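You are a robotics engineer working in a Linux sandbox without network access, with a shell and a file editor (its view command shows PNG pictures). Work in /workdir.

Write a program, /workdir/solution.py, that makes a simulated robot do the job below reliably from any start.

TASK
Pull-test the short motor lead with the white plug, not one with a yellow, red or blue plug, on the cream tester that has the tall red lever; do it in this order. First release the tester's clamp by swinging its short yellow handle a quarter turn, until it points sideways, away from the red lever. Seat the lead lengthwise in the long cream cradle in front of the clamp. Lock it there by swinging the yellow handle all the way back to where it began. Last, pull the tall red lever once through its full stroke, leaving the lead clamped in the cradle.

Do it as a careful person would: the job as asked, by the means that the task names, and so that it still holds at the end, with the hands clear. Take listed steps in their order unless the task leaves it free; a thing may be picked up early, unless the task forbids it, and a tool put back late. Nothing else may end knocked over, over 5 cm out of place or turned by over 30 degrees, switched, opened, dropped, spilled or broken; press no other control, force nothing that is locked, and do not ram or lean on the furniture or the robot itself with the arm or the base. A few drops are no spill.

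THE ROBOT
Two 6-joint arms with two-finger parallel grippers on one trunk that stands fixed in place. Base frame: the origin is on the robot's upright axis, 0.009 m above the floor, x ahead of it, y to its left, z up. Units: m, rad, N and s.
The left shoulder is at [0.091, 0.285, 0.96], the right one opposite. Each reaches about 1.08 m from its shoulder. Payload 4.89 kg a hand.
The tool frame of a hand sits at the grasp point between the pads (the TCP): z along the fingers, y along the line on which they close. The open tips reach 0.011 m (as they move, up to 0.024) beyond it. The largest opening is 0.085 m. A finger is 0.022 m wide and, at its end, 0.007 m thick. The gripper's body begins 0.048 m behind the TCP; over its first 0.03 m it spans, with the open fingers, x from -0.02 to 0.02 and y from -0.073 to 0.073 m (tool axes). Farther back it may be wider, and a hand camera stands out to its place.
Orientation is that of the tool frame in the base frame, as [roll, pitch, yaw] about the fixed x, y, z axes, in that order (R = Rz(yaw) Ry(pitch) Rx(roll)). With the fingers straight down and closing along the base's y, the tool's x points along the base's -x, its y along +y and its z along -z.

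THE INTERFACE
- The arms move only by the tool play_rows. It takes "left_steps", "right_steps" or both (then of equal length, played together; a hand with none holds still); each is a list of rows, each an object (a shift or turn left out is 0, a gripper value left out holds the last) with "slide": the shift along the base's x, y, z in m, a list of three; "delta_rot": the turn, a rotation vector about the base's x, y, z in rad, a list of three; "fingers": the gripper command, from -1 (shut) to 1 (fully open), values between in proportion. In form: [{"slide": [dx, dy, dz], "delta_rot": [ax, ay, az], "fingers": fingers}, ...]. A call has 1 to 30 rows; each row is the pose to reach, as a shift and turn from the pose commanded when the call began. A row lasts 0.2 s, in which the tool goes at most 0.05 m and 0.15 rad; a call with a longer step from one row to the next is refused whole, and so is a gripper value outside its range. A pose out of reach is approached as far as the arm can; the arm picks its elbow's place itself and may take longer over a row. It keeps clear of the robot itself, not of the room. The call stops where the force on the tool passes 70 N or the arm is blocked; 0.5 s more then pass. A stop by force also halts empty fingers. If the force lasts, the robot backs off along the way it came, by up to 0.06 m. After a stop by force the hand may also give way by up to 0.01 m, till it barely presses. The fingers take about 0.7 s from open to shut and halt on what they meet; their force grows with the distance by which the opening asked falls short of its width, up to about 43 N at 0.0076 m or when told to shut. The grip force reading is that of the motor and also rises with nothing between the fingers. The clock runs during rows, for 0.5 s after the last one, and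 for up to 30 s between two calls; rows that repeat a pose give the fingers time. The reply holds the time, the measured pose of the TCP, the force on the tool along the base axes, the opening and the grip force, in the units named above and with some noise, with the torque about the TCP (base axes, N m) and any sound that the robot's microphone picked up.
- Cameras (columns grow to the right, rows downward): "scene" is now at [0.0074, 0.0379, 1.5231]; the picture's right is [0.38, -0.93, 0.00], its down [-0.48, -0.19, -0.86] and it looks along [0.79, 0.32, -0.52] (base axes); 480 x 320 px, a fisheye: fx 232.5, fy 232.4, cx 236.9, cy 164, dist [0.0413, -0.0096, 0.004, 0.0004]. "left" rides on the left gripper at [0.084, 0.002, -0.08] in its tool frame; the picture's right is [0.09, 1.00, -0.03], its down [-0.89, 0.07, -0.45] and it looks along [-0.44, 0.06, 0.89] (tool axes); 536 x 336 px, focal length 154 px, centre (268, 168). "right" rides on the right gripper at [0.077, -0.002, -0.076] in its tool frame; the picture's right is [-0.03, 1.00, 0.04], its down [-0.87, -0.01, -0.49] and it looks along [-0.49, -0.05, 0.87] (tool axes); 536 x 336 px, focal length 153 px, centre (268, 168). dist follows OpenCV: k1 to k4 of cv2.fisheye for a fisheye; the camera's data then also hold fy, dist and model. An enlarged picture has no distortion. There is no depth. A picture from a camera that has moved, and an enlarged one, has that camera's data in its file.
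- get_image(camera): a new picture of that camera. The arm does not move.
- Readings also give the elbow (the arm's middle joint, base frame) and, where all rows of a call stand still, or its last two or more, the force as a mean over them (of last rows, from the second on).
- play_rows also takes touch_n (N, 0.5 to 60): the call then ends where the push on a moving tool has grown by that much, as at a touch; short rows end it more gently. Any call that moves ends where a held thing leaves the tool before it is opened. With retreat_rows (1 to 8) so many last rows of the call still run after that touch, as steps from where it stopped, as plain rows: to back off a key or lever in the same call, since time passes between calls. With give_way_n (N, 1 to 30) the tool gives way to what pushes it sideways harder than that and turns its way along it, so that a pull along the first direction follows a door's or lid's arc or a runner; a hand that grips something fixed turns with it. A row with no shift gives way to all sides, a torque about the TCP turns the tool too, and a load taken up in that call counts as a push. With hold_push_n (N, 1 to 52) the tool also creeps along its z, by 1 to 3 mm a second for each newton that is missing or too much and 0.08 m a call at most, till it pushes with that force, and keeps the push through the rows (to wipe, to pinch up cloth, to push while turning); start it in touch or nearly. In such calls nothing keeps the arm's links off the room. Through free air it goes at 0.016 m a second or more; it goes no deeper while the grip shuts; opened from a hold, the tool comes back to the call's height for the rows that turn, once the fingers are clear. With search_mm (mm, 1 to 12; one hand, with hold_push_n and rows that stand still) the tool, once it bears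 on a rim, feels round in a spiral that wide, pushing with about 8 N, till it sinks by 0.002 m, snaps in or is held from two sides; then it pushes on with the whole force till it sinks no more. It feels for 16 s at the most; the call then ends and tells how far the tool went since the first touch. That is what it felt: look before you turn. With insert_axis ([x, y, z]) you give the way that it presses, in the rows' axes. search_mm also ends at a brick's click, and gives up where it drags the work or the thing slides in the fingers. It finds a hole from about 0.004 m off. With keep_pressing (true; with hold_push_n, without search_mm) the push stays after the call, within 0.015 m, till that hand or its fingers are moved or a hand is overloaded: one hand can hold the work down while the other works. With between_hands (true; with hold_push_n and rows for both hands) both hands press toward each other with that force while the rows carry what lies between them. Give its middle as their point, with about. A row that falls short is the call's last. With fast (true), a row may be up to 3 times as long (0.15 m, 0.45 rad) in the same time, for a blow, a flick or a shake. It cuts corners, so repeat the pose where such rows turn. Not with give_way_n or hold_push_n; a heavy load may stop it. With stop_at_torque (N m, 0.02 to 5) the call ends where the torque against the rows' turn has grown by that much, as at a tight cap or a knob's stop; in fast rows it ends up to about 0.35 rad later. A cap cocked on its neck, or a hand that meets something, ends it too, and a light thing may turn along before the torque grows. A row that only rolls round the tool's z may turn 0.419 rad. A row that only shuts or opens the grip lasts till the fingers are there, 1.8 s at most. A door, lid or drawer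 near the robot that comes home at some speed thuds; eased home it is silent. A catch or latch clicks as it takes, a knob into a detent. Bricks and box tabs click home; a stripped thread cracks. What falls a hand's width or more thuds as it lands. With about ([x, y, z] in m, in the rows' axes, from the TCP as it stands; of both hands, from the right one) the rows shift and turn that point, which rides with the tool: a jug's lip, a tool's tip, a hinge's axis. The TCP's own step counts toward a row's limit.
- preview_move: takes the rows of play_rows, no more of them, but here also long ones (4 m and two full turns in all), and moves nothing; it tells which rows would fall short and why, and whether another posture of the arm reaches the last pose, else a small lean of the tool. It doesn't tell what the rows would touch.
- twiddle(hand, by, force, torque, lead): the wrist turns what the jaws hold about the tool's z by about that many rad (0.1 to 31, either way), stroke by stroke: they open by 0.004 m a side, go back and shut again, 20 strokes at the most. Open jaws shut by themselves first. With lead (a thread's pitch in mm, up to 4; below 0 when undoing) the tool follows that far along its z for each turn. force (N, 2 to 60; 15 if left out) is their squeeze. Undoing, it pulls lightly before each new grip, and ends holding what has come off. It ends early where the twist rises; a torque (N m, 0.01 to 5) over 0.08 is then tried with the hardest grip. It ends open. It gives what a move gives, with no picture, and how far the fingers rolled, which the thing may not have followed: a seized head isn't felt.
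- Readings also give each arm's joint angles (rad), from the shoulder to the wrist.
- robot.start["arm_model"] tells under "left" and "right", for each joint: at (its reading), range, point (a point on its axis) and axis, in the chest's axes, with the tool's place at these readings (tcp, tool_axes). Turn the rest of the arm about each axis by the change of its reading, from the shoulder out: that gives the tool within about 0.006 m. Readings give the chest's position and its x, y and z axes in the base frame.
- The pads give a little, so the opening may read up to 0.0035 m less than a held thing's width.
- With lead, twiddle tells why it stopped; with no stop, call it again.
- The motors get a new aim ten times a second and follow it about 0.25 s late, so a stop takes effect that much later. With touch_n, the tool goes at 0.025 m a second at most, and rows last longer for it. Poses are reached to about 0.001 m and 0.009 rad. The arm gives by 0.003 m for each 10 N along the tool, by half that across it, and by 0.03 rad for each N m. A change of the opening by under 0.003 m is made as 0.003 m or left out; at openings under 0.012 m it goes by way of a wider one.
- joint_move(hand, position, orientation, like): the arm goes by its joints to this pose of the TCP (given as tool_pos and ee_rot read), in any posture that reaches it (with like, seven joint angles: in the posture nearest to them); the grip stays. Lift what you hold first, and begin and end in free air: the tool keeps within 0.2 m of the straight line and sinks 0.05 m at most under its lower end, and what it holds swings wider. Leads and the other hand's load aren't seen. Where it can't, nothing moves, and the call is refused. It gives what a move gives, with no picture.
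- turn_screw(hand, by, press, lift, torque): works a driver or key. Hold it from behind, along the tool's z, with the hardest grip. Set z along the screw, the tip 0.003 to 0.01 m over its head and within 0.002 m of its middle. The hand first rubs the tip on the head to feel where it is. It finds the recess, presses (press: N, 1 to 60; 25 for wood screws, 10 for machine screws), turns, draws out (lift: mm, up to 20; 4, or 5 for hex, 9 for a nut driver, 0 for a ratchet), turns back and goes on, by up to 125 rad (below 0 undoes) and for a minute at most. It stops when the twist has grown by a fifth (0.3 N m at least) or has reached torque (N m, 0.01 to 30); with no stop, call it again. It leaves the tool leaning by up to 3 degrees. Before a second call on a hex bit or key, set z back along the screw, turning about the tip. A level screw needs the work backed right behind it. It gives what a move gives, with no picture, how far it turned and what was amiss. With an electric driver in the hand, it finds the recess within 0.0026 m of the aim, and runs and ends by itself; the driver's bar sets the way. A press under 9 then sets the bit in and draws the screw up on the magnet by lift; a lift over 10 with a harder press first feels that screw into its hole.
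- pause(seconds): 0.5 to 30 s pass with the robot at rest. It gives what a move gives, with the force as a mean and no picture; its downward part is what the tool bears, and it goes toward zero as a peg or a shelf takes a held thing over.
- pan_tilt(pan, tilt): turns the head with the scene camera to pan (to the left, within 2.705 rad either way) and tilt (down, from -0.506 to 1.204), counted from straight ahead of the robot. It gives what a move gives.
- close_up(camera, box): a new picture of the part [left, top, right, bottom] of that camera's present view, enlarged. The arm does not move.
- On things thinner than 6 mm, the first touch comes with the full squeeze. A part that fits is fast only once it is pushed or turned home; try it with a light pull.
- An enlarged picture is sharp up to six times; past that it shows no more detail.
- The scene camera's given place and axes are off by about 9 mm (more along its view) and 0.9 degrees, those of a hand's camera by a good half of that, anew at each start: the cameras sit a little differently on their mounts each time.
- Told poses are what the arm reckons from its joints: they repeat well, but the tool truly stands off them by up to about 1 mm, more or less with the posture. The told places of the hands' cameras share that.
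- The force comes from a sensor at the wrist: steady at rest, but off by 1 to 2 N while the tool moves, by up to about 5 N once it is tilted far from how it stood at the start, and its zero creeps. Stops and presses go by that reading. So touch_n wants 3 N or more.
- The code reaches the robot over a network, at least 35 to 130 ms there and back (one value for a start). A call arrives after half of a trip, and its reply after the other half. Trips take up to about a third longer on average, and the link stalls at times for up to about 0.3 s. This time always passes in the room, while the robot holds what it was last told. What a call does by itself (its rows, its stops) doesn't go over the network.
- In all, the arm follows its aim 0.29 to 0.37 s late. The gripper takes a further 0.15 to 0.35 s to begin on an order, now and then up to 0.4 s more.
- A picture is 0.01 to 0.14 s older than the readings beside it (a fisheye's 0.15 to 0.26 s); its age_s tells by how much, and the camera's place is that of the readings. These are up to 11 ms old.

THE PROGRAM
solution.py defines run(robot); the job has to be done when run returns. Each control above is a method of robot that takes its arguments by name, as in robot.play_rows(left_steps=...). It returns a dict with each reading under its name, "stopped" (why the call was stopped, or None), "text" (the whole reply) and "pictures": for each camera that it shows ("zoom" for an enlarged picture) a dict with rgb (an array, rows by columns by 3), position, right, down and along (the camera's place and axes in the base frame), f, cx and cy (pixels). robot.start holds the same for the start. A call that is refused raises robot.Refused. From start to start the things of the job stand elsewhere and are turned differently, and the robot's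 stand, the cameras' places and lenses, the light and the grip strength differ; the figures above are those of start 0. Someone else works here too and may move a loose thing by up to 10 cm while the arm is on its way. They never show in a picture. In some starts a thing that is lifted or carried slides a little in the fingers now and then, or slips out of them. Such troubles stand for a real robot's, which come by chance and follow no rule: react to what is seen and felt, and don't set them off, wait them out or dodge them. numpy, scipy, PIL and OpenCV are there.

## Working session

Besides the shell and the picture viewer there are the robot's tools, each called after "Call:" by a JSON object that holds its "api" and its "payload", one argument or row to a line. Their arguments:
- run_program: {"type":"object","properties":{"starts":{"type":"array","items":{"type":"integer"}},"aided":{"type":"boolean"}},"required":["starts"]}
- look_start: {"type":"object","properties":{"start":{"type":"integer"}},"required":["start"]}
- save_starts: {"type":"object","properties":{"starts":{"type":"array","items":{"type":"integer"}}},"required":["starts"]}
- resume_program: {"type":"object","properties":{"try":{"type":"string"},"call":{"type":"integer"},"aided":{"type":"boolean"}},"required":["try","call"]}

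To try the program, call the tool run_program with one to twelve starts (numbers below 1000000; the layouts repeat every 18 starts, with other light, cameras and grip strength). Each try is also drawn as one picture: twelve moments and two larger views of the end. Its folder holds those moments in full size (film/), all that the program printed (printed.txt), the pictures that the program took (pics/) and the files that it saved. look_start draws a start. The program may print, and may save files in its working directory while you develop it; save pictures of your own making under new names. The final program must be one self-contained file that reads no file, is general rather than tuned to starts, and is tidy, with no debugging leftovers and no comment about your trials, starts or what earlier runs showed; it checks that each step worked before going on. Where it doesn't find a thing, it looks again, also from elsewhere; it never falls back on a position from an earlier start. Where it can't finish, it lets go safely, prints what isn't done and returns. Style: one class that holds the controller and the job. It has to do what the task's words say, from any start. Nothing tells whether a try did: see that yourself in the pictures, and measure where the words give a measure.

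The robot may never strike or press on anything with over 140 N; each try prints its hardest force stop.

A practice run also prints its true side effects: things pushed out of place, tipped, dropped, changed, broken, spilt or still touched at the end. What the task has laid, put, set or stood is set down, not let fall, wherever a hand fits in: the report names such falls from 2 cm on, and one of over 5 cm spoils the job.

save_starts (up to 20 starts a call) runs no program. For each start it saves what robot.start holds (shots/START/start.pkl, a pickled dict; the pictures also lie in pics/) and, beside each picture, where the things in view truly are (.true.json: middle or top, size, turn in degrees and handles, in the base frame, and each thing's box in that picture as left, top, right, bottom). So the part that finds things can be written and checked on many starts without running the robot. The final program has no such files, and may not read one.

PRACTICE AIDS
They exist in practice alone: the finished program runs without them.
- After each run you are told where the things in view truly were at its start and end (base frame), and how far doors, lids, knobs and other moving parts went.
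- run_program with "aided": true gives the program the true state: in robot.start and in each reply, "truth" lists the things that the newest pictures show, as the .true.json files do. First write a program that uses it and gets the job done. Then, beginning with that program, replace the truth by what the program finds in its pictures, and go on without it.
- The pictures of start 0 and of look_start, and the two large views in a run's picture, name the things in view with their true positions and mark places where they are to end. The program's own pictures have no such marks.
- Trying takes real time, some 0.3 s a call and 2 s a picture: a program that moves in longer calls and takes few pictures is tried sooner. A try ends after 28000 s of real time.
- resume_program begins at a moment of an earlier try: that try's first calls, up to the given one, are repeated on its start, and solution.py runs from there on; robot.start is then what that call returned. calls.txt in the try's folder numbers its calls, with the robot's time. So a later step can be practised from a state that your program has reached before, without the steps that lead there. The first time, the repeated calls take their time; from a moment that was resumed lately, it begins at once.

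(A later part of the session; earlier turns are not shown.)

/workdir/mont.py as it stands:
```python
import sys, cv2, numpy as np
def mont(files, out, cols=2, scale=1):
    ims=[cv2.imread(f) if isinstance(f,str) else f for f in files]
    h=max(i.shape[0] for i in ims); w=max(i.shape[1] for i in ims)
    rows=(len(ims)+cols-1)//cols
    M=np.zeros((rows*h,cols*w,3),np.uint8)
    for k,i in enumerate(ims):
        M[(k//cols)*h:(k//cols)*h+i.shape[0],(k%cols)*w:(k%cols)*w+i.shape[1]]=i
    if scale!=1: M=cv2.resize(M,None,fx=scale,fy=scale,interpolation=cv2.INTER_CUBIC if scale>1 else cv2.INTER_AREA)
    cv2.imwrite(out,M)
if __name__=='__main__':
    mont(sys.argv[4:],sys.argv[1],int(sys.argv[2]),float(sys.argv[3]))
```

Call:
{"api": "run_program", "payload": {
  "starts": [72006,72673,73340,74007,74674,75341,76008,76675,77342,78009,78676,79343]
}}

```text
start 72006: the program ran to its end; ended at 214 s after 98 calls; force stops 0; side effects: none; picture: runs/020_start72006/film.png
truly, at the start (base frame, m): pull tester clamp middle [0.687, -0.145, 0.87], turned to 90.0 degrees (shut 0.0, open 90.0); finished motor lead middle [0.584, 0.19, 0.784], turned -96.0 degrees; pull tester cradle top [0.552, -0.136, 0.839], turned -94.0 degrees; pull tester lever middle [0.628, -0.036, 0.95], turned to -0.0 degrees (shut 0.0, open 60.0); pull tester zero button middle [0.437, -0.246, 0.827], slid to -0.0 (shut 0.0, open 0.004); finished motor lead middle [0.564, 0.097, 0.784], turned -94.0 degrees; finished motor lead middle [0.567, 0.144, 0.784], turned -93.0 degrees; crimped lead tray middle [0.571, 0.166, 0.781], turned -96.0 degrees; finished motor lead middle [0.579, 0.232, 0.784], turned -94.0 degrees; pull tester power switch middle [0.443,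 -0.152, 0.833], turned to 0.0 degrees (shut 0.0, open 90.0); pull tester jaw middle [0.613, -0.14, 0.847], turned to 92.0 degrees (shut 0.0, open 94.0); shaft tube middle [0.768, 0.212, 0.825], turned -4.0 degrees; crimped motor lead middle [0.368, 0.118, 0.784], turned -86.0 degrees; sleeved lead tray middle [0.365, 0.187, 0.781], turned -89.0 degrees; crimped motor lead middle [0.365, 0.164, 0.784], turned -89.0 degrees; crimped motor lead middle [0.365, 0.254, 0.784], turned -89.0 degrees
truly, at the end (base frame, m): pull tester clamp middle [0.687, -0.145, 0.87], turned to 89.1 degrees (shut 0.0, open 90.0); finished motor lead middle [0.553, -0.137, 0.845], turned -94.0 degrees; pull tester cradle top [0.552, -0.136, 0.839], turned -94.0 degrees; pull tester lever middle [0.628, -0.036, 0.95], turned to -0.0 degrees (shut 0.0, open 60.0); pull tester power switch middle [0.443, -0.152, 0.833], turned to 0.0 degrees (shut 0.0, open 90.0); pull tester jaw middle [0.613, -0.14, 0.847], turned to 91.0 degrees (shut 0.0, open 94.0); pull tester zero button middle [0.437, -0.246, 0.827], slid to -0.0 (shut 0.0, open 0.004); finished motor lead middle [0.564, 0.097, 0.784], turned -94.0 degrees; finished motor lead middle [0.567, 0.144, 0.784], turned -93.0 degrees; crimped motor lead middle [0.368, 0.118, 0.784], turned -86.0 degrees
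truly, parts that move: pull tester clamp turns from 0 (shut) to 90 (open) degrees: 90 at the start, -0 to 90 on the way, 89.1 at the end; pull tester lever turns from 0 (shut) to 60 (open) degrees: -0 at the start, -0 to 60 on the way, -0 at the end; pull tester zero button slides from 0 (shut) to 4 (open) mm: -0 at the start, -0 to -0 on the way, -0 at the end; pull tester power switch turns from 0 (shut) to 90 (open) degrees: 0 at the start, 0 to 0 on the way, 0 at the end; pull tester jaw turns from 0 (shut) to 94 (open) degrees: 92 at the start, -0 to 92 on the way, 91 at the end; sleeve heater heat dial turns from 0 (shut) to 100 (open) degrees: 0 at the start, 0 to 0 on the way, 0 at the end; sleeve heater nozzle slides from 0 (shut) to 80 (open) mm: 0 at the start, 0 to 0 on the way, 0 at the end
Done: the lead with the white plug is pull-tested and stays clamped in the cradle.

start 72673: the program ran to its end; ended at 244 s after 118 calls; force stops 0; side effects: none; picture: runs/020_start72673/film.png
truly, at the start (base frame, m): pull tester clamp middle [0.849, -0.219, 0.879], turned to 90.0 degrees (shut 0.0, open 90.0); finished motor lead middle [0.815, 0.128, 0.792], turned -79.0 degrees; pull tester cradle top [0.714, -0.229, 0.848], turned -86.0 degrees; pull tester lever middle [0.775, -0.119, 0.959], turned to -0.0 degrees (shut 0.0, open 60.0); crimped motor lead middle [0.601, 0.074, 0.792], turned -89.0 degrees; crimped motor lead middle [0.604, 0.028, 0.792], turned -86.0 degrees; sleeved lead tray middle [0.601, 0.097, 0.79], turned -88.0 degrees; crimped motor lead middle [0.6, 0.164, 0.792], turned -89.0 degrees; pull tester zero button middle [0.615, -0.354, 0.835], slid to -0.0 (shut 0.0, open 0.004); pull tester power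 switch middle [0.608, -0.26, 0.842], turned to 0.0 degrees (shut 0.0, open 90.0); sleeve heater heat dial middle [0.559, 0.373, 0.842], turned to 0.0 degrees (shut 0.0, open 100.0)
truly, at the end (base frame, m): pull tester clamp middle [0.849, -0.219, 0.879], turned to 89.3 degrees (shut 0.0, open 90.0); finished motor lead middle [0.715, -0.229, 0.853], turned -86.0 degrees; pull tester cradle top [0.714, -0.229, 0.848], turned -86.0 degrees; pull tester lever middle [0.775, -0.119, 0.959], turned to -0.0 degrees (shut 0.0, open 60.0); pull tester power switch middle [0.608, -0.26, 0.842], turned to 0.0 degrees (shut 0.0, open 90.0); pull tester jaw middle [0.775, -0.224, 0.856], turned to 91.3 degrees (shut 0.0, open 94.0); pull tester zero button middle [0.615, -0.354, 0.835], slid to -0.0 (shut 0.0, open 0.004); sleeve heater nozzle middle [0.706, 0.533, 1.033], slid to 0.0 (shut 0.0, open 0.08); crimped motor lead middle [0.604, 0.028, 0.792], turned -86.0 degrees; shaft tube middle [0.963, -0.347, 0.834], turned 55.0 degrees; finished motor lead middle [0.833, 0.032, 0.792], turned -81.0 degrees
truly, parts that move: pull tester clamp turns from 0 (shut) to 90 (open) degrees: 90 at the start, -0 to 90 on the way, 89.3 at the end; pull tester lever turns from 0 (shut) to 60 (open) degrees: -0 at the start, -0 to 60 on the way, -0 at the end; pull tester zero button slides from 0 (shut) to 4 (open) mm: -0 at the start, -0 to -0 on the way, -0 at the end; pull tester power switch turns from 0 (shut) to 90 (open) degrees: 0 at the start, 0 to 0 on the way, 0 at the end; sleeve heater heat dial turns from 0 (shut) to 100 (open) degrees: 0 at the start, 0 to 0 on the way, 0 at the end; sleeve heater nozzle slides from 0 (shut) to 80 (open) mm: 0 at the start, 0 to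 0 on the way, 0 at the end; sleeve heater power switch turns from 0 (shut) to 90 (open) degrees: 0 at the start, 0 to 0 on the way, 0 at the end; pull tester jaw turns from 0 (shut) to 94 (open) degrees: 92 at the start, -0 to 92 on the way, 91.3 at the end
Done: the lead with the white plug is pull-tested and stays clamped in the cradle.

start 73340: the program ran to its end; ended at 252 s after 117 calls; force stops 0; side effects: none; picture: runs/020_start73340/film.png
truly, at the start (base frame, m): pull tester clamp middle [0.797, -0.153, 0.872], turned to 90.0 degrees (shut 0.0, open 90.0); finished motor lead middle [0.764, 0.207, 0.785], turned -80.0 degrees; pull tester cradle top [0.662, -0.169, 0.84], turned -83.0 degrees; pull tester lever middle [0.719, -0.056, 0.952], turned to -0.0 degrees (shut 0.0, open 60.0); crimped motor lead middle [0.549, 0.14, 0.785], turned -81.0 degrees; crimped motor lead middle [0.558, 0.095, 0.785], turned -79.0 degrees; sleeved lead tray middle [0.546, 0.164, 0.782], turned -81.0 degrees; crimped motor lead middle [0.537, 0.23, 0.785], turned -82.0 degrees; pull tester zero button middle [0.569, -0.298, 0.828], slid to -0.0 (shut 0.0, open 0.004); finished motor lead middle [0.763, 0.159, 0.785], turned -76.0 degrees; finished motor lead middle [0.774, 0.114, 0.785], turned -77.0 degrees; pull tester power switch middle [0.558, -0.204, 0.834], turned to 0.0 degrees (shut 0.0, open 90.0); finished motor lead middle [0.749, 0.247, 0.785], turned -77.0 degrees; crimped lead tray middle [0.761, 0.182, 0.782], turned -78.0 degrees; sleeve heater heat dial middle [0.484, 0.427, 0.834], turned to 0.0 degrees (shut 0.0, open 100.0); pull tester jaw middle [0.723, -0.162, 0.848], turned to 92.0 degrees (shut 0.0, open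 94.0)
truly, at the end (base frame, m): pull tester clamp middle [0.797, -0.154, 0.872], turned to 89.2 degrees (shut 0.0, open 90.0); finished motor lead middle [0.664, -0.168, 0.846], turned -83.0 degrees; pull tester cradle top [0.662, -0.169, 0.84], turned -83.0 degrees; pull tester lever middle [0.719, -0.056, 0.952], turned to -0.0 degrees (shut 0.0, open 60.0); pull tester power switch middle [0.558, -0.204, 0.834], turned to 0.0 degrees (shut 0.0, open 90.0); pull tester jaw middle [0.723, -0.162, 0.848], turned to 91.1 degrees (shut 0.0, open 94.0); pull tester zero button middle [0.569, -0.298, 0.828], slid to -0.0 (shut 0.0, open 0.004); crimped motor lead middle [0.558, 0.095, 0.785], turned -79.0 degrees
truly, parts that move: pull tester clamp turns from 0 (shut) to 90 (open) degrees: 90 at the start, -0 to 90 on the way, 89.2 at the end; pull tester lever turns from 0 (shut) to 60 (open) degrees: -0 at the start, -0 to 60 on the way, -0 at the end; pull tester zero button slides from 0 (shut) to 4 (open) mm: -0 at the start, -0 to -0 on the way, -0 at the end; pull tester power switch turns from 0 (shut) to 90 (open) degrees: 0 at the start, 0 to 0 on the way, 0 at the end; sleeve heater heat dial turns from 0 (shut) to 100 (open) degrees: 0 at the start, 0 to 0 on the way, 0 at the end; pull tester jaw turns from 0 (shut) to 94 (open) degrees: 92 at the start, -0 to 92 on the way, 91.1 at the end; sleeve heater fan turns from 0 (shut) to 360 (open) degrees: 0 at the start, 0 to 0 on the way, 0 at the end; sleeve heater nozzle slides from 0 (shut) to 80 (open) mm: 0 at the start, 0 to 0 on the way, 0 at the end
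Done: the lead with the white plug is pull-tested and stays clamped in the cradle.

start 74007: the program ran to its end; ended at 208 s after 98 calls; force stops 0; side effects: none; picture: runs/020_start74007/film.png
truly, at the start (base frame, m): pull tester clamp middle [0.799, 0.142, 0.868], turned to 90.0 degrees (shut 0.0, open 90.0); finished motor lead middle [0.724, 0.488, 0.782], turned -81.0 degrees; pull tester cradle top [0.665, 0.129, 0.837], turned -84.0 degrees; pull tester lever middle [0.723, 0.24, 0.948], turned to -0.0 degrees (shut 0.0, open 60.0); pull tester zero button middle [0.569, 0.001, 0.825], slid to -0.0 (shut 0.0, open 0.004); pull tester power switch middle [0.559, 0.096, 0.831], turned to 0.0 degrees (shut 0.0, open 90.0); crimped motor lead middle [0.498, 0.367, 0.782], turned -87.0 degrees; crimped motor lead middle [0.496, 0.413, 0.782], turned -89.0 degrees; sleeved lead tray middle [0.496, 0.436, 0.779], turned -89.0 degrees; crimped motor lead middle [0.496, 0.503, 0.782], turned -90.0 degrees
truly, at the end (base frame, m): pull tester clamp middle [0.799, 0.142, 0.868], turned to 89.5 degrees (shut 0.0, open 90.0); finished motor lead middle [0.664, 0.129, 0.843], turned -84.0 degrees; pull tester cradle top [0.665, 0.129, 0.837], turned -84.0 degrees; pull tester lever middle [0.723, 0.24, 0.948], turned to -0.0 degrees (shut 0.0, open 60.0); pull tester power switch middle [0.559, 0.096, 0.831], turned to 0.0 degrees (shut 0.0, open 90.0); pull tester jaw middle [0.725, 0.135, 0.845], turned to 91.5 degrees (shut 0.0, open 94.0); pull tester zero button middle [0.569, 0.001, 0.825], slid to -0.0 (shut 0.0, open 0.004); lid middle [0.895, 0.307, 0.916], turned -9.0 degrees; crimped motor lead middle [0.498, 0.367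, 0.782], turned -87.0 degrees; finished motor lead middle [0.724, 0.389, 0.782], turned -85.0 degrees; smoothie bottle middle [0.895, 0.307, 0.846], turned -9.0 degrees
truly, parts that move: pull tester clamp turns from 0 (shut) to 90 (open) degrees: 90 at the start, -0 to 90 on the way, 89.5 at the end; pull tester lever turns from 0 (shut) to 60 (open) degrees: -0 at the start, -0 to 60 on the way, -0 at the end; pull tester zero button slides from 0 (shut) to 4 (open) mm: -0 at the start, -0 to -0 on the way, -0 at the end; pull tester power switch turns from 0 (shut) to 90 (open) degrees: 0 at the start, 0 to 0 on the way, 0 at the end; pull tester jaw turns from 0 (shut) to 94 (open) degrees: 92 at the start, -0 to 92 on the way, 91.5 at the end; sleeve heater nozzle slides from 0 (shut) to 80 (open) mm: 0 at the start, 0 to 0 on the way, 0 at the end; sleeve heater heat dial turns from 0 (shut) to 100 (open) degrees: 0 at the start, 0 to 0 on the way, 0 at the end
Done: the lead with the white plug is pull-tested and stays clamped in the cradle.

start 74674: the program ran to its end; ended at 267 s after 118 calls; force stops 0; side effects: none; picture: runs/020_start74674/film.png
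truly, at the start (base frame, m): pull tester clamp middle [0.824, -0.067, 0.881], turned to 90.0 degrees (shut 0.0, open 90.0); finished motor lead middle [0.808, 0.288, 0.795], turned -84.0 degrees; pull tester cradle top [0.689, -0.069, 0.85], turned -89.0 degrees; pull tester lever middle [0.757, 0.037, 0.961], turned to -0.0 degrees (shut 0.0, open 60.0); crimped motor lead middle [0.598, 0.227, 0.795], turned -91.0 degrees; crimped motor lead middle [0.599, 0.181, 0.795], turned -89.0 degrees; sleeved lead tray middle [0.599, 0.251, 0.792], turned -91.0 degrees; pull tester zero button middle [0.582, -0.188, 0.838], slid to -0.0 (shut 0.0, open 0.004); crimped motor lead middle [0.601, 0.317, 0.795], turned -92.0 degrees; pull tester power switch middle [0.581, -0.093, 0.844], turned to 0.0 degrees (shut 0.0, open 90.0); pull tester jaw middle [0.75, -0.069, 0.858], turned to 92.0 degrees (shut 0.0, open 94.0); finished motor lead middle [0.813, 0.2, 0.795], turned -88.0 degrees; finished motor lead middle [0.812, 0.246, 0.795], turned -87.0 degrees; sleeve heater heat dial middle [0.572, 0.542, 0.844], turned to 0.0 degrees (shut 0.0, open 100.0); finished motor lead middle [0.814, 0.335, 0.795], turned -88.0 degrees
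truly, at the end (base frame, m): pull tester clamp middle [0.824, -0.068, 0.881], turned to 89.3 degrees (shut 0.0, open 90.0); finished motor lead middle [0.69, -0.07, 0.856], turned -90.0 degrees; pull tester cradle top [0.689, -0.069, 0.85], turned -89.0 degrees; pull tester lever middle [0.757, 0.037, 0.961], turned to -0.0 degrees (shut 0.0, open 60.0); pull tester power switch middle [0.581, -0.093, 0.844], turned to 0.0 degrees (shut 0.0, open 90.0); pull tester jaw middle [0.75, -0.069, 0.858], turned to 91.3 degrees (shut 0.0, open 94.0); pull tester zero button middle [0.582, -0.188, 0.838], slid to -0.0 (shut 0.0, open 0.004); crimped motor lead middle [0.599, 0.181, 0.795], turned -89.0 degrees; bearing tube middle [0.901, 0.127, 0.836], turned -54.0 degrees; crimped motor lead middle [0.598, 0.227, 0.795], turned -91.0 degrees
truly, parts that move: pull tester clamp turns from 0 (shut) to 90 (open) degrees: 90 at the start, -0 to 90 on the way, 89.3 at the end; pull tester lever turns from 0 (shut) to 60 (open) degrees: -0 at the start, -0 to 60 on the way, -0 at the end; pull tester zero button slides from 0 (shut) to 4 (open) mm: -0 at the start, -0 to -0 on the way, -0 at the end; pull tester power switch turns from 0 (shut) to 90 (open) degrees: 0 at the start, 0 to 0 on the way, 0 at the end; pull tester jaw turns from 0 (shut) to 94 (open) degrees: 92 at the start, -0 to 92 on the way, 91.3 at the end; sleeve heater heat dial turns from 0 (shut) to 100 (open) degrees: 0 at the start, 0 to 0 on the way, 0 at the end; sleeve heater nozzle slides from 0 (shut) to 80 (open) mm: 0 at the start, 0 to 0 on the way, 0 at the end; sleeve heater power switch turns from 0 (shut) to 90 (open) degrees: 0 at the start, 0 to 0 on the way, 0 at the end
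Done: the lead with the white plug is pull-tested and stays clamped in the cradle.

start 75341: the program ran to its end; ended at 207 s after 99 calls; force stops 0; side effects: none; picture: runs/020_start75341/film.png
truly, at the start (base frame, m): pull tester clamp middle [0.723, 0.014, 0.871], turned to 90.0 degrees (shut 0.0, open 90.0); finished motor lead middle [0.526, 0.336, 0.784], turned -77.0 degrees; pull tester cradle top [0.589, -0.002, 0.84], turned -84.0 degrees; pull tester lever middle [0.647, 0.111, 0.951], turned to -0.0 degrees (shut 0.0, open 60.0); finished motor lead middle [0.544, 0.256, 0.784], turned -79.0 degrees; finished motor lead middle [0.535, 0.302, 0.784], turned -78.0 degrees; crimped lead tray middle [0.533, 0.325, 0.782], turned -81.0 degrees; finished motor lead middle [0.523, 0.39, 0.784], turned -79.0 degrees; pull tester jaw middle [0.65, 0.005, 0.847], turned to 92.0 degrees (shut 0.0, open 94.0); pull tester zero button middle [0.495, -0.13, 0.827], slid to -0.0 (shut 0.0, open 0.004); pull tester power switch middle [0.484, -0.036, 0.834], turned to 0.0 degrees (shut 0.0, open 90.0); crimped motor lead middle [0.323, 0.22, 0.784], turned -83.0 degrees; sleeved lead tray middle [0.316, 0.289, 0.782], turned -85.0 degrees; crimped motor lead middle [0.317, 0.265, 0.784], turned -86.0 degrees; crimped motor lead middle [0.312, 0.355, 0.784], turned -86.0 degrees
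truly, at the end (base frame, m): pull tester clamp middle [0.724, 0.013, 0.871], turned to 89.4 degrees (shut 0.0, open 90.0); finished motor lead middle [0.588, -0.002, 0.845], turned -83.0 degrees; pull tester cradle top [0.589, -0.002, 0.84], turned -84.0 degrees; pull tester lever middle [0.647, 0.111, 0.951], turned to -0.0 degrees (shut 0.0, open 60.0); pull tester power switch middle [0.484, -0.036, 0.834], turned to 0.0 degrees (shut 0.0, open 90.0); pull tester jaw middle [0.65, 0.005, 0.847], turned to 91.4 degrees (shut 0.0, open 94.0); pull tester zero button middle [0.495, -0.13, 0.827], slid to -0.0 (shut 0.0, open 0.004); finished motor lead middle [0.544, 0.256, 0.784], turned -79.0 degrees; finished motor lead middle [0.535, 0.301, 0.784], turned -77.0 degrees
truly, parts that move: pull tester clamp turns from 0 (shut) to 90 (open) degrees: 90 at the start, -0 to 90 on the way, 89.4 at the end; pull tester lever turns from 0 (shut) to 60 (open) degrees: -0 at the start, -0 to 60 on the way, -0 at the end; pull tester jaw turns from 0 (shut) to 94 (open) degrees: 92 at the start, -0 to 92 on the way, 91.4 at the end; pull tester zero button slides from 0 (shut) to 4 (open) mm: -0 at the start, -0 to -0 on the way, -0 at the end; pull tester power switch turns from 0 (shut) to 90 (open) degrees: 0 at the start, 0 to 0 on the way, 0 at the end; sleeve heater heat dial turns from 0 (shut) to 100 (open) degrees: 0 at the start, 0 to 0 on the way, 0 at the end; sleeve heater fan turns from 0 (shut) to 360 (open) degrees: 0 at the start, 0 to 0 on the way, 0 at the end; sleeve heater nozzle slides from 0 (shut) to 80 (open) mm: 0 at the start, 0 to 0 on the way, 0 at the end
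Done: the lead with the white plug is pull-tested and stays clamped in the cradle.

start 76008: the program ran to its end; ended at 250 s after 116 calls; force stops 0; side effects: none; picture: runs/020_start76008/film.png
truly, at the start (base frame, m): pull tester clamp middle [0.812, -0.143, 0.874], turned to 90.0 degrees (shut 0.0, open 90.0); finished motor lead middle [0.71, 0.171, 0.787], turned -93.0 degrees; pull tester cradle top [0.677, -0.131, 0.843], turned -95.0 degrees; pull tester lever middle [0.755, -0.032, 0.954], turned to -0.0 degrees (shut 0.0, open 60.0); circlip tube middle [0.607, -0.289, 0.874], turned 102.0 degrees; pull tester zero button middle [0.559, -0.239, 0.83], slid to -0.0 (shut 0.0, open 0.004); pull tester power switch middle [0.567, -0.145, 0.837], turned to 0.0 degrees (shut 0.0, open 90.0); pull tester jaw middle [0.738, -0.136, 0.85], turned to 92.0 degrees (shut 0.0, open 94.0); crimped motor lead middle [0.501, 0.115, 0.787], turned -92.0 degrees; crimped motor lead middle [0.503, 0.161, 0.787], turned -95.0 degrees; sleeved lead tray middle [0.506, 0.184, 0.785], turned -94.0 degrees
truly, at the end (base frame, m): pull tester clamp middle [0.812, -0.143, 0.874], turned to 89.1 degrees (shut 0.0, open 90.0); finished motor lead middle [0.677, -0.132, 0.848], turned -95.0 degrees; pull tester cradle top [0.677, -0.131, 0.843], turned -95.0 degrees; pull tester lever middle [0.755, -0.032, 0.954], turned to -0.0 degrees (shut 0.0, open 60.0); pull tester power switch middle [0.567, -0.145, 0.837], turned to 0.0 degrees (shut 0.0, open 90.0); pull tester jaw middle [0.738, -0.136, 0.851], turned to 91.1 degrees (shut 0.0, open 94.0); circlip tube middle [0.607, -0.289, 0.874], turned 102.0 degrees; pull tester zero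 button middle [0.559, -0.239, 0.83], slid to -0.0 (shut 0.0, open 0.004); finished motor lead middle [0.711, 0.088, 0.787], turned -91.0 degrees; finished motor lead middle [0.713, 0.135, 0.787], turned -91.0 degrees; crimped motor lead middle [0.501, 0.115, 0.787], turned -92.0 degrees; crimped lead tray middle [0.716, 0.158, 0.785], turned -93.0 degrees
truly, parts that move: pull tester clamp turns from 0 (shut) to 90 (open) degrees: 90 at the start, -0 to 90 on the way, 89.1 at the end; pull tester lever turns from 0 (shut) to 60 (open) degrees: -0 at the start, -0 to 60 on the way, -0 at the end; pull tester zero button slides from 0 (shut) to 4 (open) mm: -0 at the start, -0 to -0 on the way, -0 at the end; pull tester power switch turns from 0 (shut) to 90 (open) degrees: 0 at the start, 0 to 0 on the way, 0 at the end; pull tester jaw turns from 0 (shut) to 94 (open) degrees: 92 at the start, -0 to 92 on the way, 91.1 at the end; sleeve heater heat dial turns from 0 (shut) to 100 (open) degrees: 0 at the start, 0 to 0 on the way, 0 at the end; sleeve heater fan turns from 0 (shut) to 360 (open) degrees: 0 at the start, 0 to 0 on the way, 0 at the end; sleeve heater nozzle slides from 0 (shut) to 80 (open) mm: 0 at the start, 0 to 0 on the way, 0 at the end
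Done: the lead with the white plug is pull-tested and stays clamped in the cradle.

start 76675: the program ran to its end; ended at 256 s after 118 calls; force stops 0; side effects: none; picture: runs/020_start76675/film.png
truly, at the start (base frame, m): pull tester clamp middle [0.83, -0.076, 0.87], turned to 90.0 degrees (shut 0.0, open 90.0); finished motor lead middle [0.819, 0.271, 0.783], turned -81.0 degrees; pull tester cradle top [0.695, -0.079, 0.839], turned -89.0 degrees; pull tester lever middle [0.762, 0.028, 0.95], turned to -0.0 degrees (shut 0.0, open 60.0); bearing tube middle [0.648, -0.248, 0.87], turned 46.0 degrees; pull tester zero button middle [0.59, -0.199, 0.826], slid to -0.0 (shut 0.0, open 0.004); crimped motor lead middle [0.596, 0.22, 0.783], turned -94.0 degrees; crimped motor lead middle [0.594, 0.174, 0.783], turned -92.0 degrees; sleeved lead tray middle [0.598, 0.243, 0.781], turned -94.0 degrees; crimped motor lead middle [0.604, 0.31, 0.783], turned -95.0 degrees; pull tester power switch middle [0.588, -0.104, 0.832], turned to 0.0 degrees (shut 0.0, open 90.0); pull tester jaw middle [0.756, -0.077, 0.846], turned to 92.0 degrees (shut 0.0, open 94.0); sleeve heater heat dial middle [0.573, 0.531, 0.832], turned to 0.0 degrees (shut 0.0, open 100.0)
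truly, at the end (base frame, m): pull tester clamp middle [0.83, -0.076, 0.87], turned to 89.2 degrees (shut 0.0, open 90.0); finished motor lead middle [0.695, -0.078, 0.844], turned -89.0 degrees; pull tester cradle top [0.695, -0.079, 0.839], turned -89.0 degrees; pull tester lever middle [0.762, 0.028, 0.95], turned to -0.0 degrees (shut 0.0, open 60.0); pull tester power switch middle [0.588, -0.104, 0.832], turned to 0.0 degrees (shut 0.0, open 90.0); pull tester jaw middle [0.756, -0.077, 0.846], turned to 91.2 degrees (shut 0.0, open 94.0); bearing tube middle [0.648, -0.248, 0.87], turned 46.0 degrees; pull tester zero button middle [0.59, -0.199, 0.826], slid to -0.0 (shut 0.0, open 0.004); crimped motor lead middle [0.594, 0.174, 0.783], turned -92.0 degrees; finished motor lead middle [0.834, 0.172, 0.783], turned -81.0 degrees; shaft tube middle [0.969, -0.208, 0.825], turned 140.0 degrees
truly, parts that move: pull tester clamp turns from 0 (shut) to 90 (open) degrees: 90 at the start, -0 to 90 on the way, 89.2 at the end; pull tester lever turns from 0 (shut) to 60 (open) degrees: -0 at the start, -0 to 60 on the way, -0 at the end; pull tester zero button slides from 0 (shut) to 4 (open) mm: -0 at the start, -0 to -0 on the way, -0 at the end; pull tester power switch turns from 0 (shut) to 90 (open) degrees: 0 at the start, 0 to 0 on the way, 0 at the end; pull tester jaw turns from 0 (shut) to 94 (open) degrees: 92 at the start, -0 to 92 on the way, 91.2 at the end; sleeve heater heat dial turns from 0 (shut) to 100 (open) degrees: 0 at the start, 0 to 0 on the way, 0 at the end; sleeve heater fan turns from 0 (shut) to 360 (open) degrees: 0 at the start, 0 to 0 on the way, 0 at the end; sleeve heater nozzle slides from 0 (shut) to 80 (open) mm: 0 at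 the start, 0 to 0 on the way, 0 at the end
Done: the lead with the white plug is pull-tested and stays clamped in the cradle.

start 77342: the program ran to its end; ended at 255 s after 118 calls; force stops 0; side effects: none; picture: runs/020_start77342/film.png
truly, at the start (base frame, m): pull tester clamp middle [0.685, -0.304, 0.885], turned to 90.0 degrees (shut 0.0, open 90.0); finished motor lead middle [0.692, 0.032, 0.798], turned -81.0 degrees; pull tester cradle top [0.55, -0.307, 0.854], turned -89.0 degrees; pull tester lever middle [0.617, -0.2, 0.965], turned to -0.0 degrees (shut 0.0, open 60.0); bearing tube middle [0.497, -0.498, 0.885], turned -74.0 degrees; bearing tube middle [0.561, -0.422, 0.885], turned 140.0 degrees; pull tester zero button middle [0.445, -0.427, 0.841], slid to -0.0 (shut 0.0, open 0.004); crimped motor lead middle [0.484, -0.009, 0.798], turned -86.0 degrees; crimped motor lead middle [0.488, -0.055, 0.798], turned -84.0 degrees; sleeved lead tray middle [0.483, 0.015, 0.796], turned -86.0 degrees; crimped motor lead middle [0.479, 0.081, 0.798], turned -87.0 degrees; pull tester jaw middle [0.611, -0.305, 0.861], turned to 92.0 degrees (shut 0.0, open 94.0); pull tester power switch middle [0.443, -0.332, 0.848], turned to 0.0 degrees (shut 0.0, open 90.0); finished motor lead middle [0.685, -0.007, 0.798], turned -86.0 degrees; finished motor lead middle [0.688, -0.053, 0.798], turned -86.0 degrees; finished motor lead middle [0.685, 0.082, 0.798], turned -86.0 degrees
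truly, at the end (base frame, m): pull tester clamp middle [0.685, -0.304, 0.885], turned to 89.4 degrees (shut 0.0, open 90.0); finished motor lead middle [0.551, -0.307, 0.859], turned -89.0 degrees; pull tester cradle top [0.55, -0.307, 0.854], turned -89.0 degrees; pull tester lever middle [0.617, -0.2, 0.965], turned to -0.0 degrees (shut 0.0, open 60.0); pull tester power switch middle [0.443, -0.332, 0.848], turned to 0.0 degrees (shut 0.0, open 90.0); bearing tube middle [0.561, -0.422, 0.885], turned 140.0 degrees; pull tester jaw middle [0.611, -0.305, 0.861], turned to 91.3 degrees (shut 0.0, open 94.0); pull tester zero button middle [0.445, -0.427, 0.841], slid to -0.0 (shut 0.0, open 0.004); bearing tube middle [0.497, -0.498, 0.885], turned -74.0 degrees; crimped motor lead middle [0.488, -0.055, 0.798], turned -84.0 degrees; crimped motor lead middle [0.484, -0.009, 0.798], turned -86.0 degrees; sleeved lead tray middle [0.483, 0.015, 0.796], turned -86.0 degrees; finished motor lead middle [0.688, -0.053, 0.798], turned -86.0 degrees
truly, parts that move: pull tester clamp turns from 0 (shut) to 90 (open) degrees: 90 at the start, -0 to 90 on the way, 89.4 at the end; pull tester lever turns from 0 (shut) to 60 (open) degrees: -0 at the start, -0 to 60 on the way, -0 at the end; pull tester zero button slides from 0 (shut) to 4 (open) mm: -0 at the start, -0 to -0 on the way, -0 at the end; pull tester jaw turns from 0 (shut) to 94 (open) degrees: 92 at the start, -0 to 92 on the way, 91.3 at the end; pull tester power switch turns from 0 (shut) to 90 (open) degrees: 0 at the start, 0 to 0 on the way, 0 at the end; sleeve heater fan turns from 0 (shut) to 360 (open) degrees: 0 at the start, 0 to 0 on the way, 0 at the end; sleeve heater nozzle slides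 from 0 (shut) to 80 (open) mm: 0 at the start, 0 to 0 on the way, 0 at the end; sleeve heater power switch turns from 0 (shut) to 90 (open) degrees: 0 at the start, 0 to 0 on the way, 0 at the end
Done: the lead with the white plug is pull-tested and stays clamped in the cradle.

start 78009: the program ran to its end; ended at 206 s after 99 calls; force stops 0; side effects: none; picture: runs/020_start78009/film.png
truly, at the start (base frame, m): pull tester clamp middle [0.716, 0.062, 0.881], turned to 90.0 degrees (shut 0.0, open 90.0); finished motor lead middle [0.655, 0.418, 0.795], turned -88.0 degrees; pull tester cradle top [0.581, 0.064, 0.85], turned -91.0 degrees; pull tester lever middle [0.652, 0.168, 0.961], turned to -0.0 degrees (shut 0.0, open 60.0); pull tester zero button middle [0.472, -0.053, 0.838], slid to -0.0 (shut 0.0, open 0.004); finished motor lead middle [0.648, 0.459, 0.795], turned -86.0 degrees; crimped lead tray middle [0.649, 0.393, 0.792], turned -87.0 degrees; finished motor lead middle [0.648, 0.37, 0.795], turned -85.0 degrees; sleeve heater nozzle middle [0.64, 0.823, 1.035], slid to 0.0 (shut 0.0, open 0.08); pull tester jaw middle [0.642, 0.063, 0.858], turned to 92.0 degrees (shut 0.0, open 94.0); finished motor lead middle [0.651, 0.324, 0.795], turned -86.0 degrees; pull tester power switch middle [0.473, 0.042, 0.844], turned to 0.0 degrees (shut 0.0, open 90.0); sleeve heater heat dial middle [0.48, 0.677, 0.844], turned to 0.0 degrees (shut 0.0, open 100.0); circlip tube middle [0.833, -0.071, 0.836], turned 177.0 degrees; crimped motor lead middle [0.423, 0.459, 0.795], turned -88.0 degrees; sleeved lead tray middle [0.425, 0.392, 0.792], turned -87.0 degrees
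truly, at the end (base frame, m): pull tester clamp middle [0.716, 0.062, 0.881], turned to 89.5 degrees (shut 0.0, open 90.0); finished motor lead middle [0.581, 0.063, 0.856], turned -91.0 degrees; pull tester cradle top [0.581, 0.064, 0.85], turned -91.0 degrees; pull tester lever middle [0.652, 0.168, 0.961], turned to -0.0 degrees (shut 0.0, open 60.0); pull tester power switch middle [0.473, 0.042, 0.844], turned to 0.0 degrees (shut 0.0, open 90.0); pull tester jaw middle [0.642, 0.063, 0.858], turned to 91.5 degrees (shut 0.0, open 94.0); pull tester zero button middle [0.472, -0.053, 0.838], slid to -0.0 (shut 0.0, open 0.004); finished motor lead middle [0.651, 0.324, 0.795], turned -86.0 degrees; crimped motor lead middle [0.431, 0.323, 0.795], turned -85.0 degrees; circlip tube middle [0.833, -0.071, 0.836], turned 177.0 degrees
truly, parts that move: pull tester clamp turns from 0 (shut) to 90 (open) degrees: 90 at the start, -0 to 90 on the way, 89.5 at the end; pull tester lever turns from 0 (shut) to 60 (open) degrees: -0 at the start, -0 to 60 on the way, -0 at the end; pull tester zero button slides from 0 (shut) to 4 (open) mm: -0 at the start, -0 to -0 on the way, -0 at the end; sleeve heater nozzle slides from 0 (shut) to 80 (open) mm: 0 at the start, 0 to 0 on the way, 0 at the end; pull tester jaw turns from 0 (shut) to 94 (open) degrees: 92 at the start, -0 to 92 on the way, 91.5 at the end; pull tester power switch turns from 0 (shut) to 90 (open) degrees: 0 at the start, 0 to 0 on the way, 0 at the end; sleeve heater heat dial turns from 0 (shut) to 100 (open) degrees: 0 at the start, 0 to 0 on the way, 0 at the end; sleeve heater power switch turns from 0 (shut) to 90 (open) degrees: 0 at the start, 0 to 0 on the way, 0 at the end
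Done: the lead with the white plug is pull-tested and stays clamped in the cradle.

start 78676: the program ran to its end; ended at 204 s after 98 calls; force stops 0; side effects: none; picture: runs/020_start78676/film.png
truly, at the start (base frame, m): pull tester clamp middle [0.791, 0.127, 0.881], turned to 90.0 degrees (shut 0.0, open 90.0); finished motor lead middle [0.661, 0.43, 0.794], turned -85.0 degrees; pull tester cradle top [0.656, 0.123, 0.85], turned -89.0 degrees; pull tester lever middle [0.723, 0.23, 0.961], turned to -0.0 degrees (shut 0.0, open 60.0); crimped motor lead middle [0.443, 0.374, 0.794], turned -93.0 degrees; sleeved lead tray middle [0.445, 0.397, 0.792], turned -93.0 degrees; crimped motor lead middle [0.443, 0.327, 0.794], turned -91.0 degrees; pull tester zero button middle [0.551, 0.003, 0.837], slid to -0.0 (shut 0.0, open 0.004); crimped motor lead middle [0.45, 0.463, 0.794], turned -94.0 degrees; finished motor lead middle [0.664, 0.381, 0.794], turned -91.0 degrees; finished motor lead middle [0.662, 0.335, 0.794], turned -92.0 degrees; pull tester power switch middle [0.548, 0.098, 0.843], turned to 0.0 degrees (shut 0.0, open 90.0); crimped lead tray middle [0.667, 0.404, 0.792], turned -93.0 degrees; finished motor lead middle [0.673, 0.47, 0.794], turned -92.0 degrees
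truly, at the end (base frame, m): pull tester clamp middle [0.791, 0.126, 0.881], turned to 89.0 degrees (shut 0.0, open 90.0); finished motor lead middle [0.656, 0.123, 0.855], turned -89.0 degrees; pull tester cradle top [0.656, 0.123, 0.85], turned -89.0 degrees; pull tester lever middle [0.723, 0.23, 0.961], turned to -0.0 degrees (shut 0.0, open 60.0); pull tester power switch middle [0.548, 0.098, 0.843], turned to 0.0 degrees (shut 0.0, open 90.0); pull tester jaw middle [0.717, 0.125, 0.857], turned to 91.0 degrees (shut 0.0, open 94.0); pull tester zero button middle [0.551, 0.003, 0.837], slid to -0.0 (shut 0.0, open 0.004); lid middle [0.9, 0.257, 0.929], turned -33.0 degrees; finished motor lead middle [0.662, 0.335, 0.794], turned -92.0 degrees; finished motor lead middle [0.664, 0.381, 0.794], turned -91.0 degrees; smoothie bottle middle [0.9, 0.257, 0.859], turned -33.0 degrees; crimped motor lead middle [0.443, 0.327, 0.794], turned -91.0 degrees; crimped lead tray middle [0.667, 0.404, 0.792], turned -93.0 degrees
truly, parts that move: pull tester clamp turns from 0 (shut) to 90 (open) degrees: 90 at the start, -0 to 90 on the way, 89 at the end; pull tester lever turns from 0 (shut) to 60 (open) degrees: -0 at the start, -0 to 60 on the way, -0 at the end; pull tester zero button slides from 0 (shut) to 4 (open) mm: -0 at the start, -0 to -0 on the way, -0 at the end; pull tester power switch turns from 0 (shut) to 90 (open) degrees: 0 at the start, 0 to 0 on the way, 0 at the end; pull tester jaw turns from 0 (shut) to 94 (open) degrees: 92 at the start, -0 to 92 on the way, 91 at the end; sleeve heater heat dial turns from 0 (shut) to 100 (open) degrees: 0 at the start, 0 to 0 on the way, 0 at the end
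Done: the lead with the white plug is pull-tested and stays clamped in the cradle.

start 79343: the program ran to its end; ended at 254 s after 116 calls; force stops 0; side effects: none; picture: runs/020_start79343/film.png
truly, at the start (base frame, m): pull tester clamp middle [0.844, -0.115, 0.884], turned to 90.0 degrees (shut 0.0, open 90.0); finished motor lead middle [0.79, 0.246, 0.798], turned -81.0 degrees; pull tester cradle top [0.709, -0.128, 0.853], turned -85.0 degrees; pull tester lever middle [0.769, -0.017, 0.964], turned to -0.0 degrees (shut 0.0, open 60.0); pull tester zero button middle [0.613, -0.255, 0.841], slid to -0.0 (shut 0.0, open 0.004); pull tester power switch middle [0.604, -0.16, 0.847], turned to 0.0 degrees (shut 0.0, open 90.0); pull tester jaw middle [0.77, -0.122, 0.861], turned to 92.0 degrees (shut 0.0, open 94.0); crimped motor lead middle [0.586, 0.155, 0.798], turned -86.0 degrees
truly, at the end (base frame, m): pull tester clamp middle [0.844, -0.116, 0.884], turned to 89.2 degrees (shut 0.0, open 90.0); finished motor lead middle [0.711, -0.128, 0.859], turned -85.0 degrees; pull tester cradle top [0.709, -0.128, 0.853], turned -85.0 degrees; pull tester lever middle [0.769, -0.017, 0.964], turned to -0.0 degrees (shut 0.0, open 60.0); pull tester power switch middle [0.604, -0.16, 0.847], turned to 0.0 degrees (shut 0.0, open 90.0); pull tester jaw middle [0.77, -0.122, 0.861], turned to 91.2 degrees (shut 0.0, open 94.0); pull tester zero button middle [0.613, -0.255, 0.841], slid to -0.0 (shut 0.0, open 0.004); crimped motor lead middle [0.591, 0.109, 0.798], turned -83.0 degrees; sleeve heater nozzle middle [0.688, 0.634, 1.038], slid to 0.0 (shut 0.0, open 0.08); shaft tube middle [0.981, -0.215, 0.839],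 turned 71.0 degrees; finished motor lead middle [0.791, 0.142, 0.798], turned -85.0 degrees; crimped motor lead middle [0.586, 0.155, 0.798], turned -86.0 degrees
truly, parts that move: pull tester clamp turns from 0 (shut) to 90 (open) degrees: 90 at the start, -0 to 90 on the way, 89.2 at the end; pull tester lever turns from 0 (shut) to 60 (open) degrees: -0 at the start, -0 to 60 on the way, -0 at the end; pull tester zero button slides from 0 (shut) to 4 (open) mm: -0 at the start, -0 to -0 on the way, -0 at the end; pull tester power switch turns from 0 (shut) to 90 (open) degrees: 0 at the start, 0 to 0 on the way, 0 at the end; pull tester jaw turns from 0 (shut) to 94 (open) degrees: 92 at the start, -0 to 92 on the way, 91.2 at the end; sleeve heater nozzle slides from 0 (shut) to 80 (open) mm: 0 at the start, 0 to 0 on the way, 0 at the end; sleeve heater heat dial turns from 0 (shut) to 100 (open) degrees: 0 at the start, 0 to 0 on the way, 0 at the end; sleeve heater power switch turns from 0 (shut) to 90 (open) degrees: 0 at the start, 0 to 0 on the way, 0 at the end
Done: the lead with the white plug is pull-tested and stays clamped in the cradle.
```

```bash
cd /workdir && python3 - <<'E'
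import glob, cv2
from mont import mont
ims=[]
for d in sorted(glob.glob('runs/019_*')+glob.glob('runs/020_*')):
    f=sorted(glob.glob(d+'/pics/*_zoom.png'))[-1]
    im=cv2.imread(f); cv2.putText(im,d.split('start')[1],(8,36),0,1.2,(0,0,255),3); ims.append(im)
    calls=[l.split()[3] for l in open(d+'/calls.txt')]
    print(d.split('start')[1],len(calls),calls.count('close_up'),''.join('c' if c=='close_up' else '.' if c=='play_rows' else '?' for c in calls))
mont(ims,'tmp/m.png',5,0.5)
E
for d in runs/019_* runs/020_*; do cmp $d/solution.py solution.py; done; grep -nE "open\(|pickle|truth|imwrite|sleep" solution.py; python3 -m pyflakes solution.py 2>&1 | head
```

```text
20016 100 24 ..c.c.c.c..c.c.........c....c...c.c.....c.c.c.c.....c.c.c.c.........c.c.c.....................c.c.c.
20035 155 40 ..c.c.c.c..c.c.........c....c.c.c.c..c...c...c.c.....c.c...c....c.c.....c.c.c.c.....c.c.c.....c.c.c.....c.c.c.....c.........c.c.c....................c.c.c.
31016 99 24 ..c.c.c.c..c.c.........c....c...c.c.....c.c.c.c.....c.c.c.c.........c.c.c....................c.c.c.
41025 116 29 ..c.c.c.c..c.c.........c....c.c.c.c..c...c...c.c.....c.c.c.c.....c.c.c.....c.........c.c.c....................c.c.c.
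52024 112 29 ..c.c.c.c..c.c.........c....c...c.c.....c.c.c.c.....c.c.c...c.c.c.c..c.c.........c.c.c....................c.c.c.
63005 99 24 ..c.c.c.c..c.c.........c....c...c.c.....c.c..c.c.....c.c.c.c.........c.c.c...................c.c.c.
72006 98 24 ..c.c.c.c..c.c.........c....c...c.c.....c.c.c.c.....c.c.c.c.........c.c.c...................c.c.c.
72673 118 29 ..c.c.c.c...c.c.........c....c.c.c.c..c...c...c.c.....c.c..c.c.....c.c.c.....c.........c.c.c....................c.c.c.
73340 117 29 ..c.c.c.c..c.c.........c....c.c.c.c..c...c...c.c.....c.c..c.c.....c.c.c.....c.........c.c.c....................c.c.c.
74007 98 24 ..c.c.c.c..c.c.........c....c...c.c.....c.c.c.c.....c.c.c.c.........c.c.c...................c.c.c.
74674 118 29 ...c.c.c.c..c.c.........c....c.c.c.c..c...c...c.c.....c.c..c.c.....c.c.c.....c.........c.c.c....................c.c.c.
75341 99 24 ..c.c.c.c...c.c.........c....c...c.c.....c.c.c.c.....c.c.c.c.........c.c.c...................c.c.c.
76008 116 29 ..c.c.c.c..c.c.........c....c.c.c.c..c...c...c.c.....c.c.c.c.....c.c.c.....c.........c.c.c....................c.c.c.
76675 118 29 ..c.c.c.c..c.c.........c....c.c.c.c..c...c...c.c.....c.c..c.c.....c.c.c.....c.........c.c.c.....................c.c.c.
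77342 118 29 ..c.c.c.c..c.c.........c....c.c.c.c..c...c...c.c.....c.c..c.c.....c.c.c.....c.........c.c.c.....................c.c.c.
78009 99 24 ..c.c.c.c...c.c.........c....c...c.c.....c.c.c.c.....c.c.c.c.........c.c.c...................c.c.c.
78676 98 24 ..c.c.c.c..c.c.........c....c...c.c.....c.c.c.c.....c.c.c.c.........c.c.c...................c.c.c.
79343 116 29 ..c.c.c.c..c.c.........c....c.c.c.c..c...c...c.c.....c.c..c.c.....c.c.c.....c.........c.c.c...................c.c.c.
python3.13: No module named pyflakes
```

View /workdir/tmp/m.png

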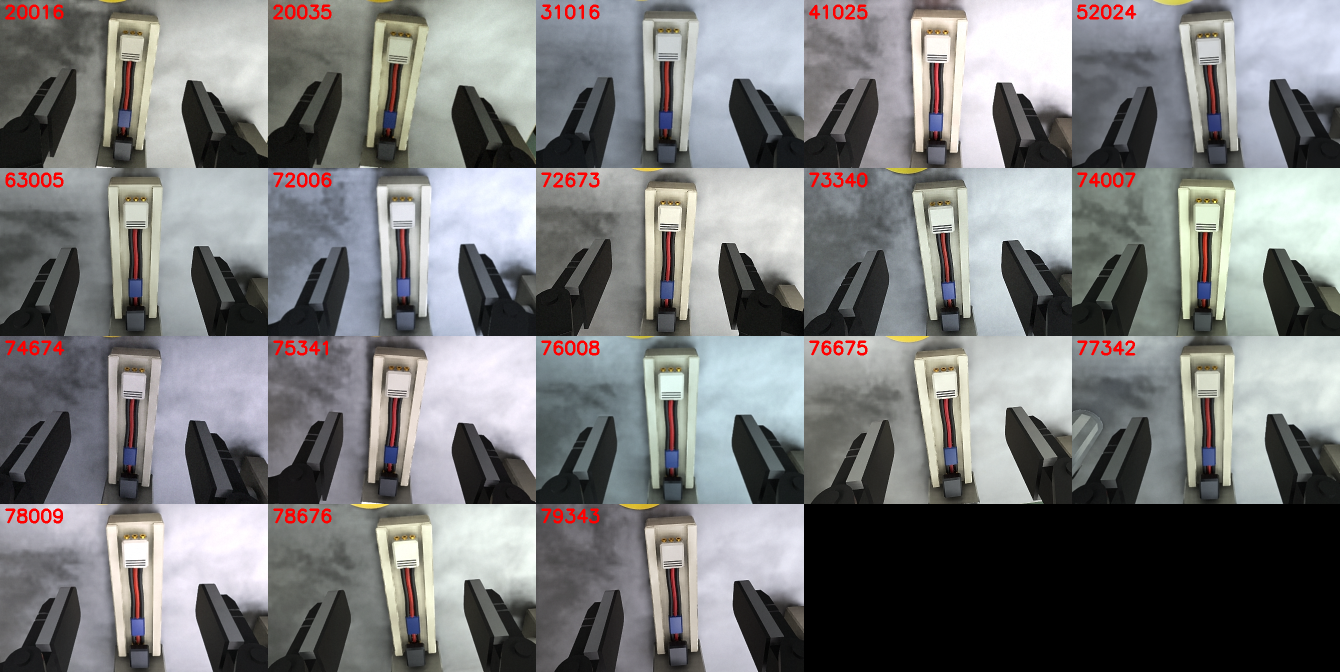

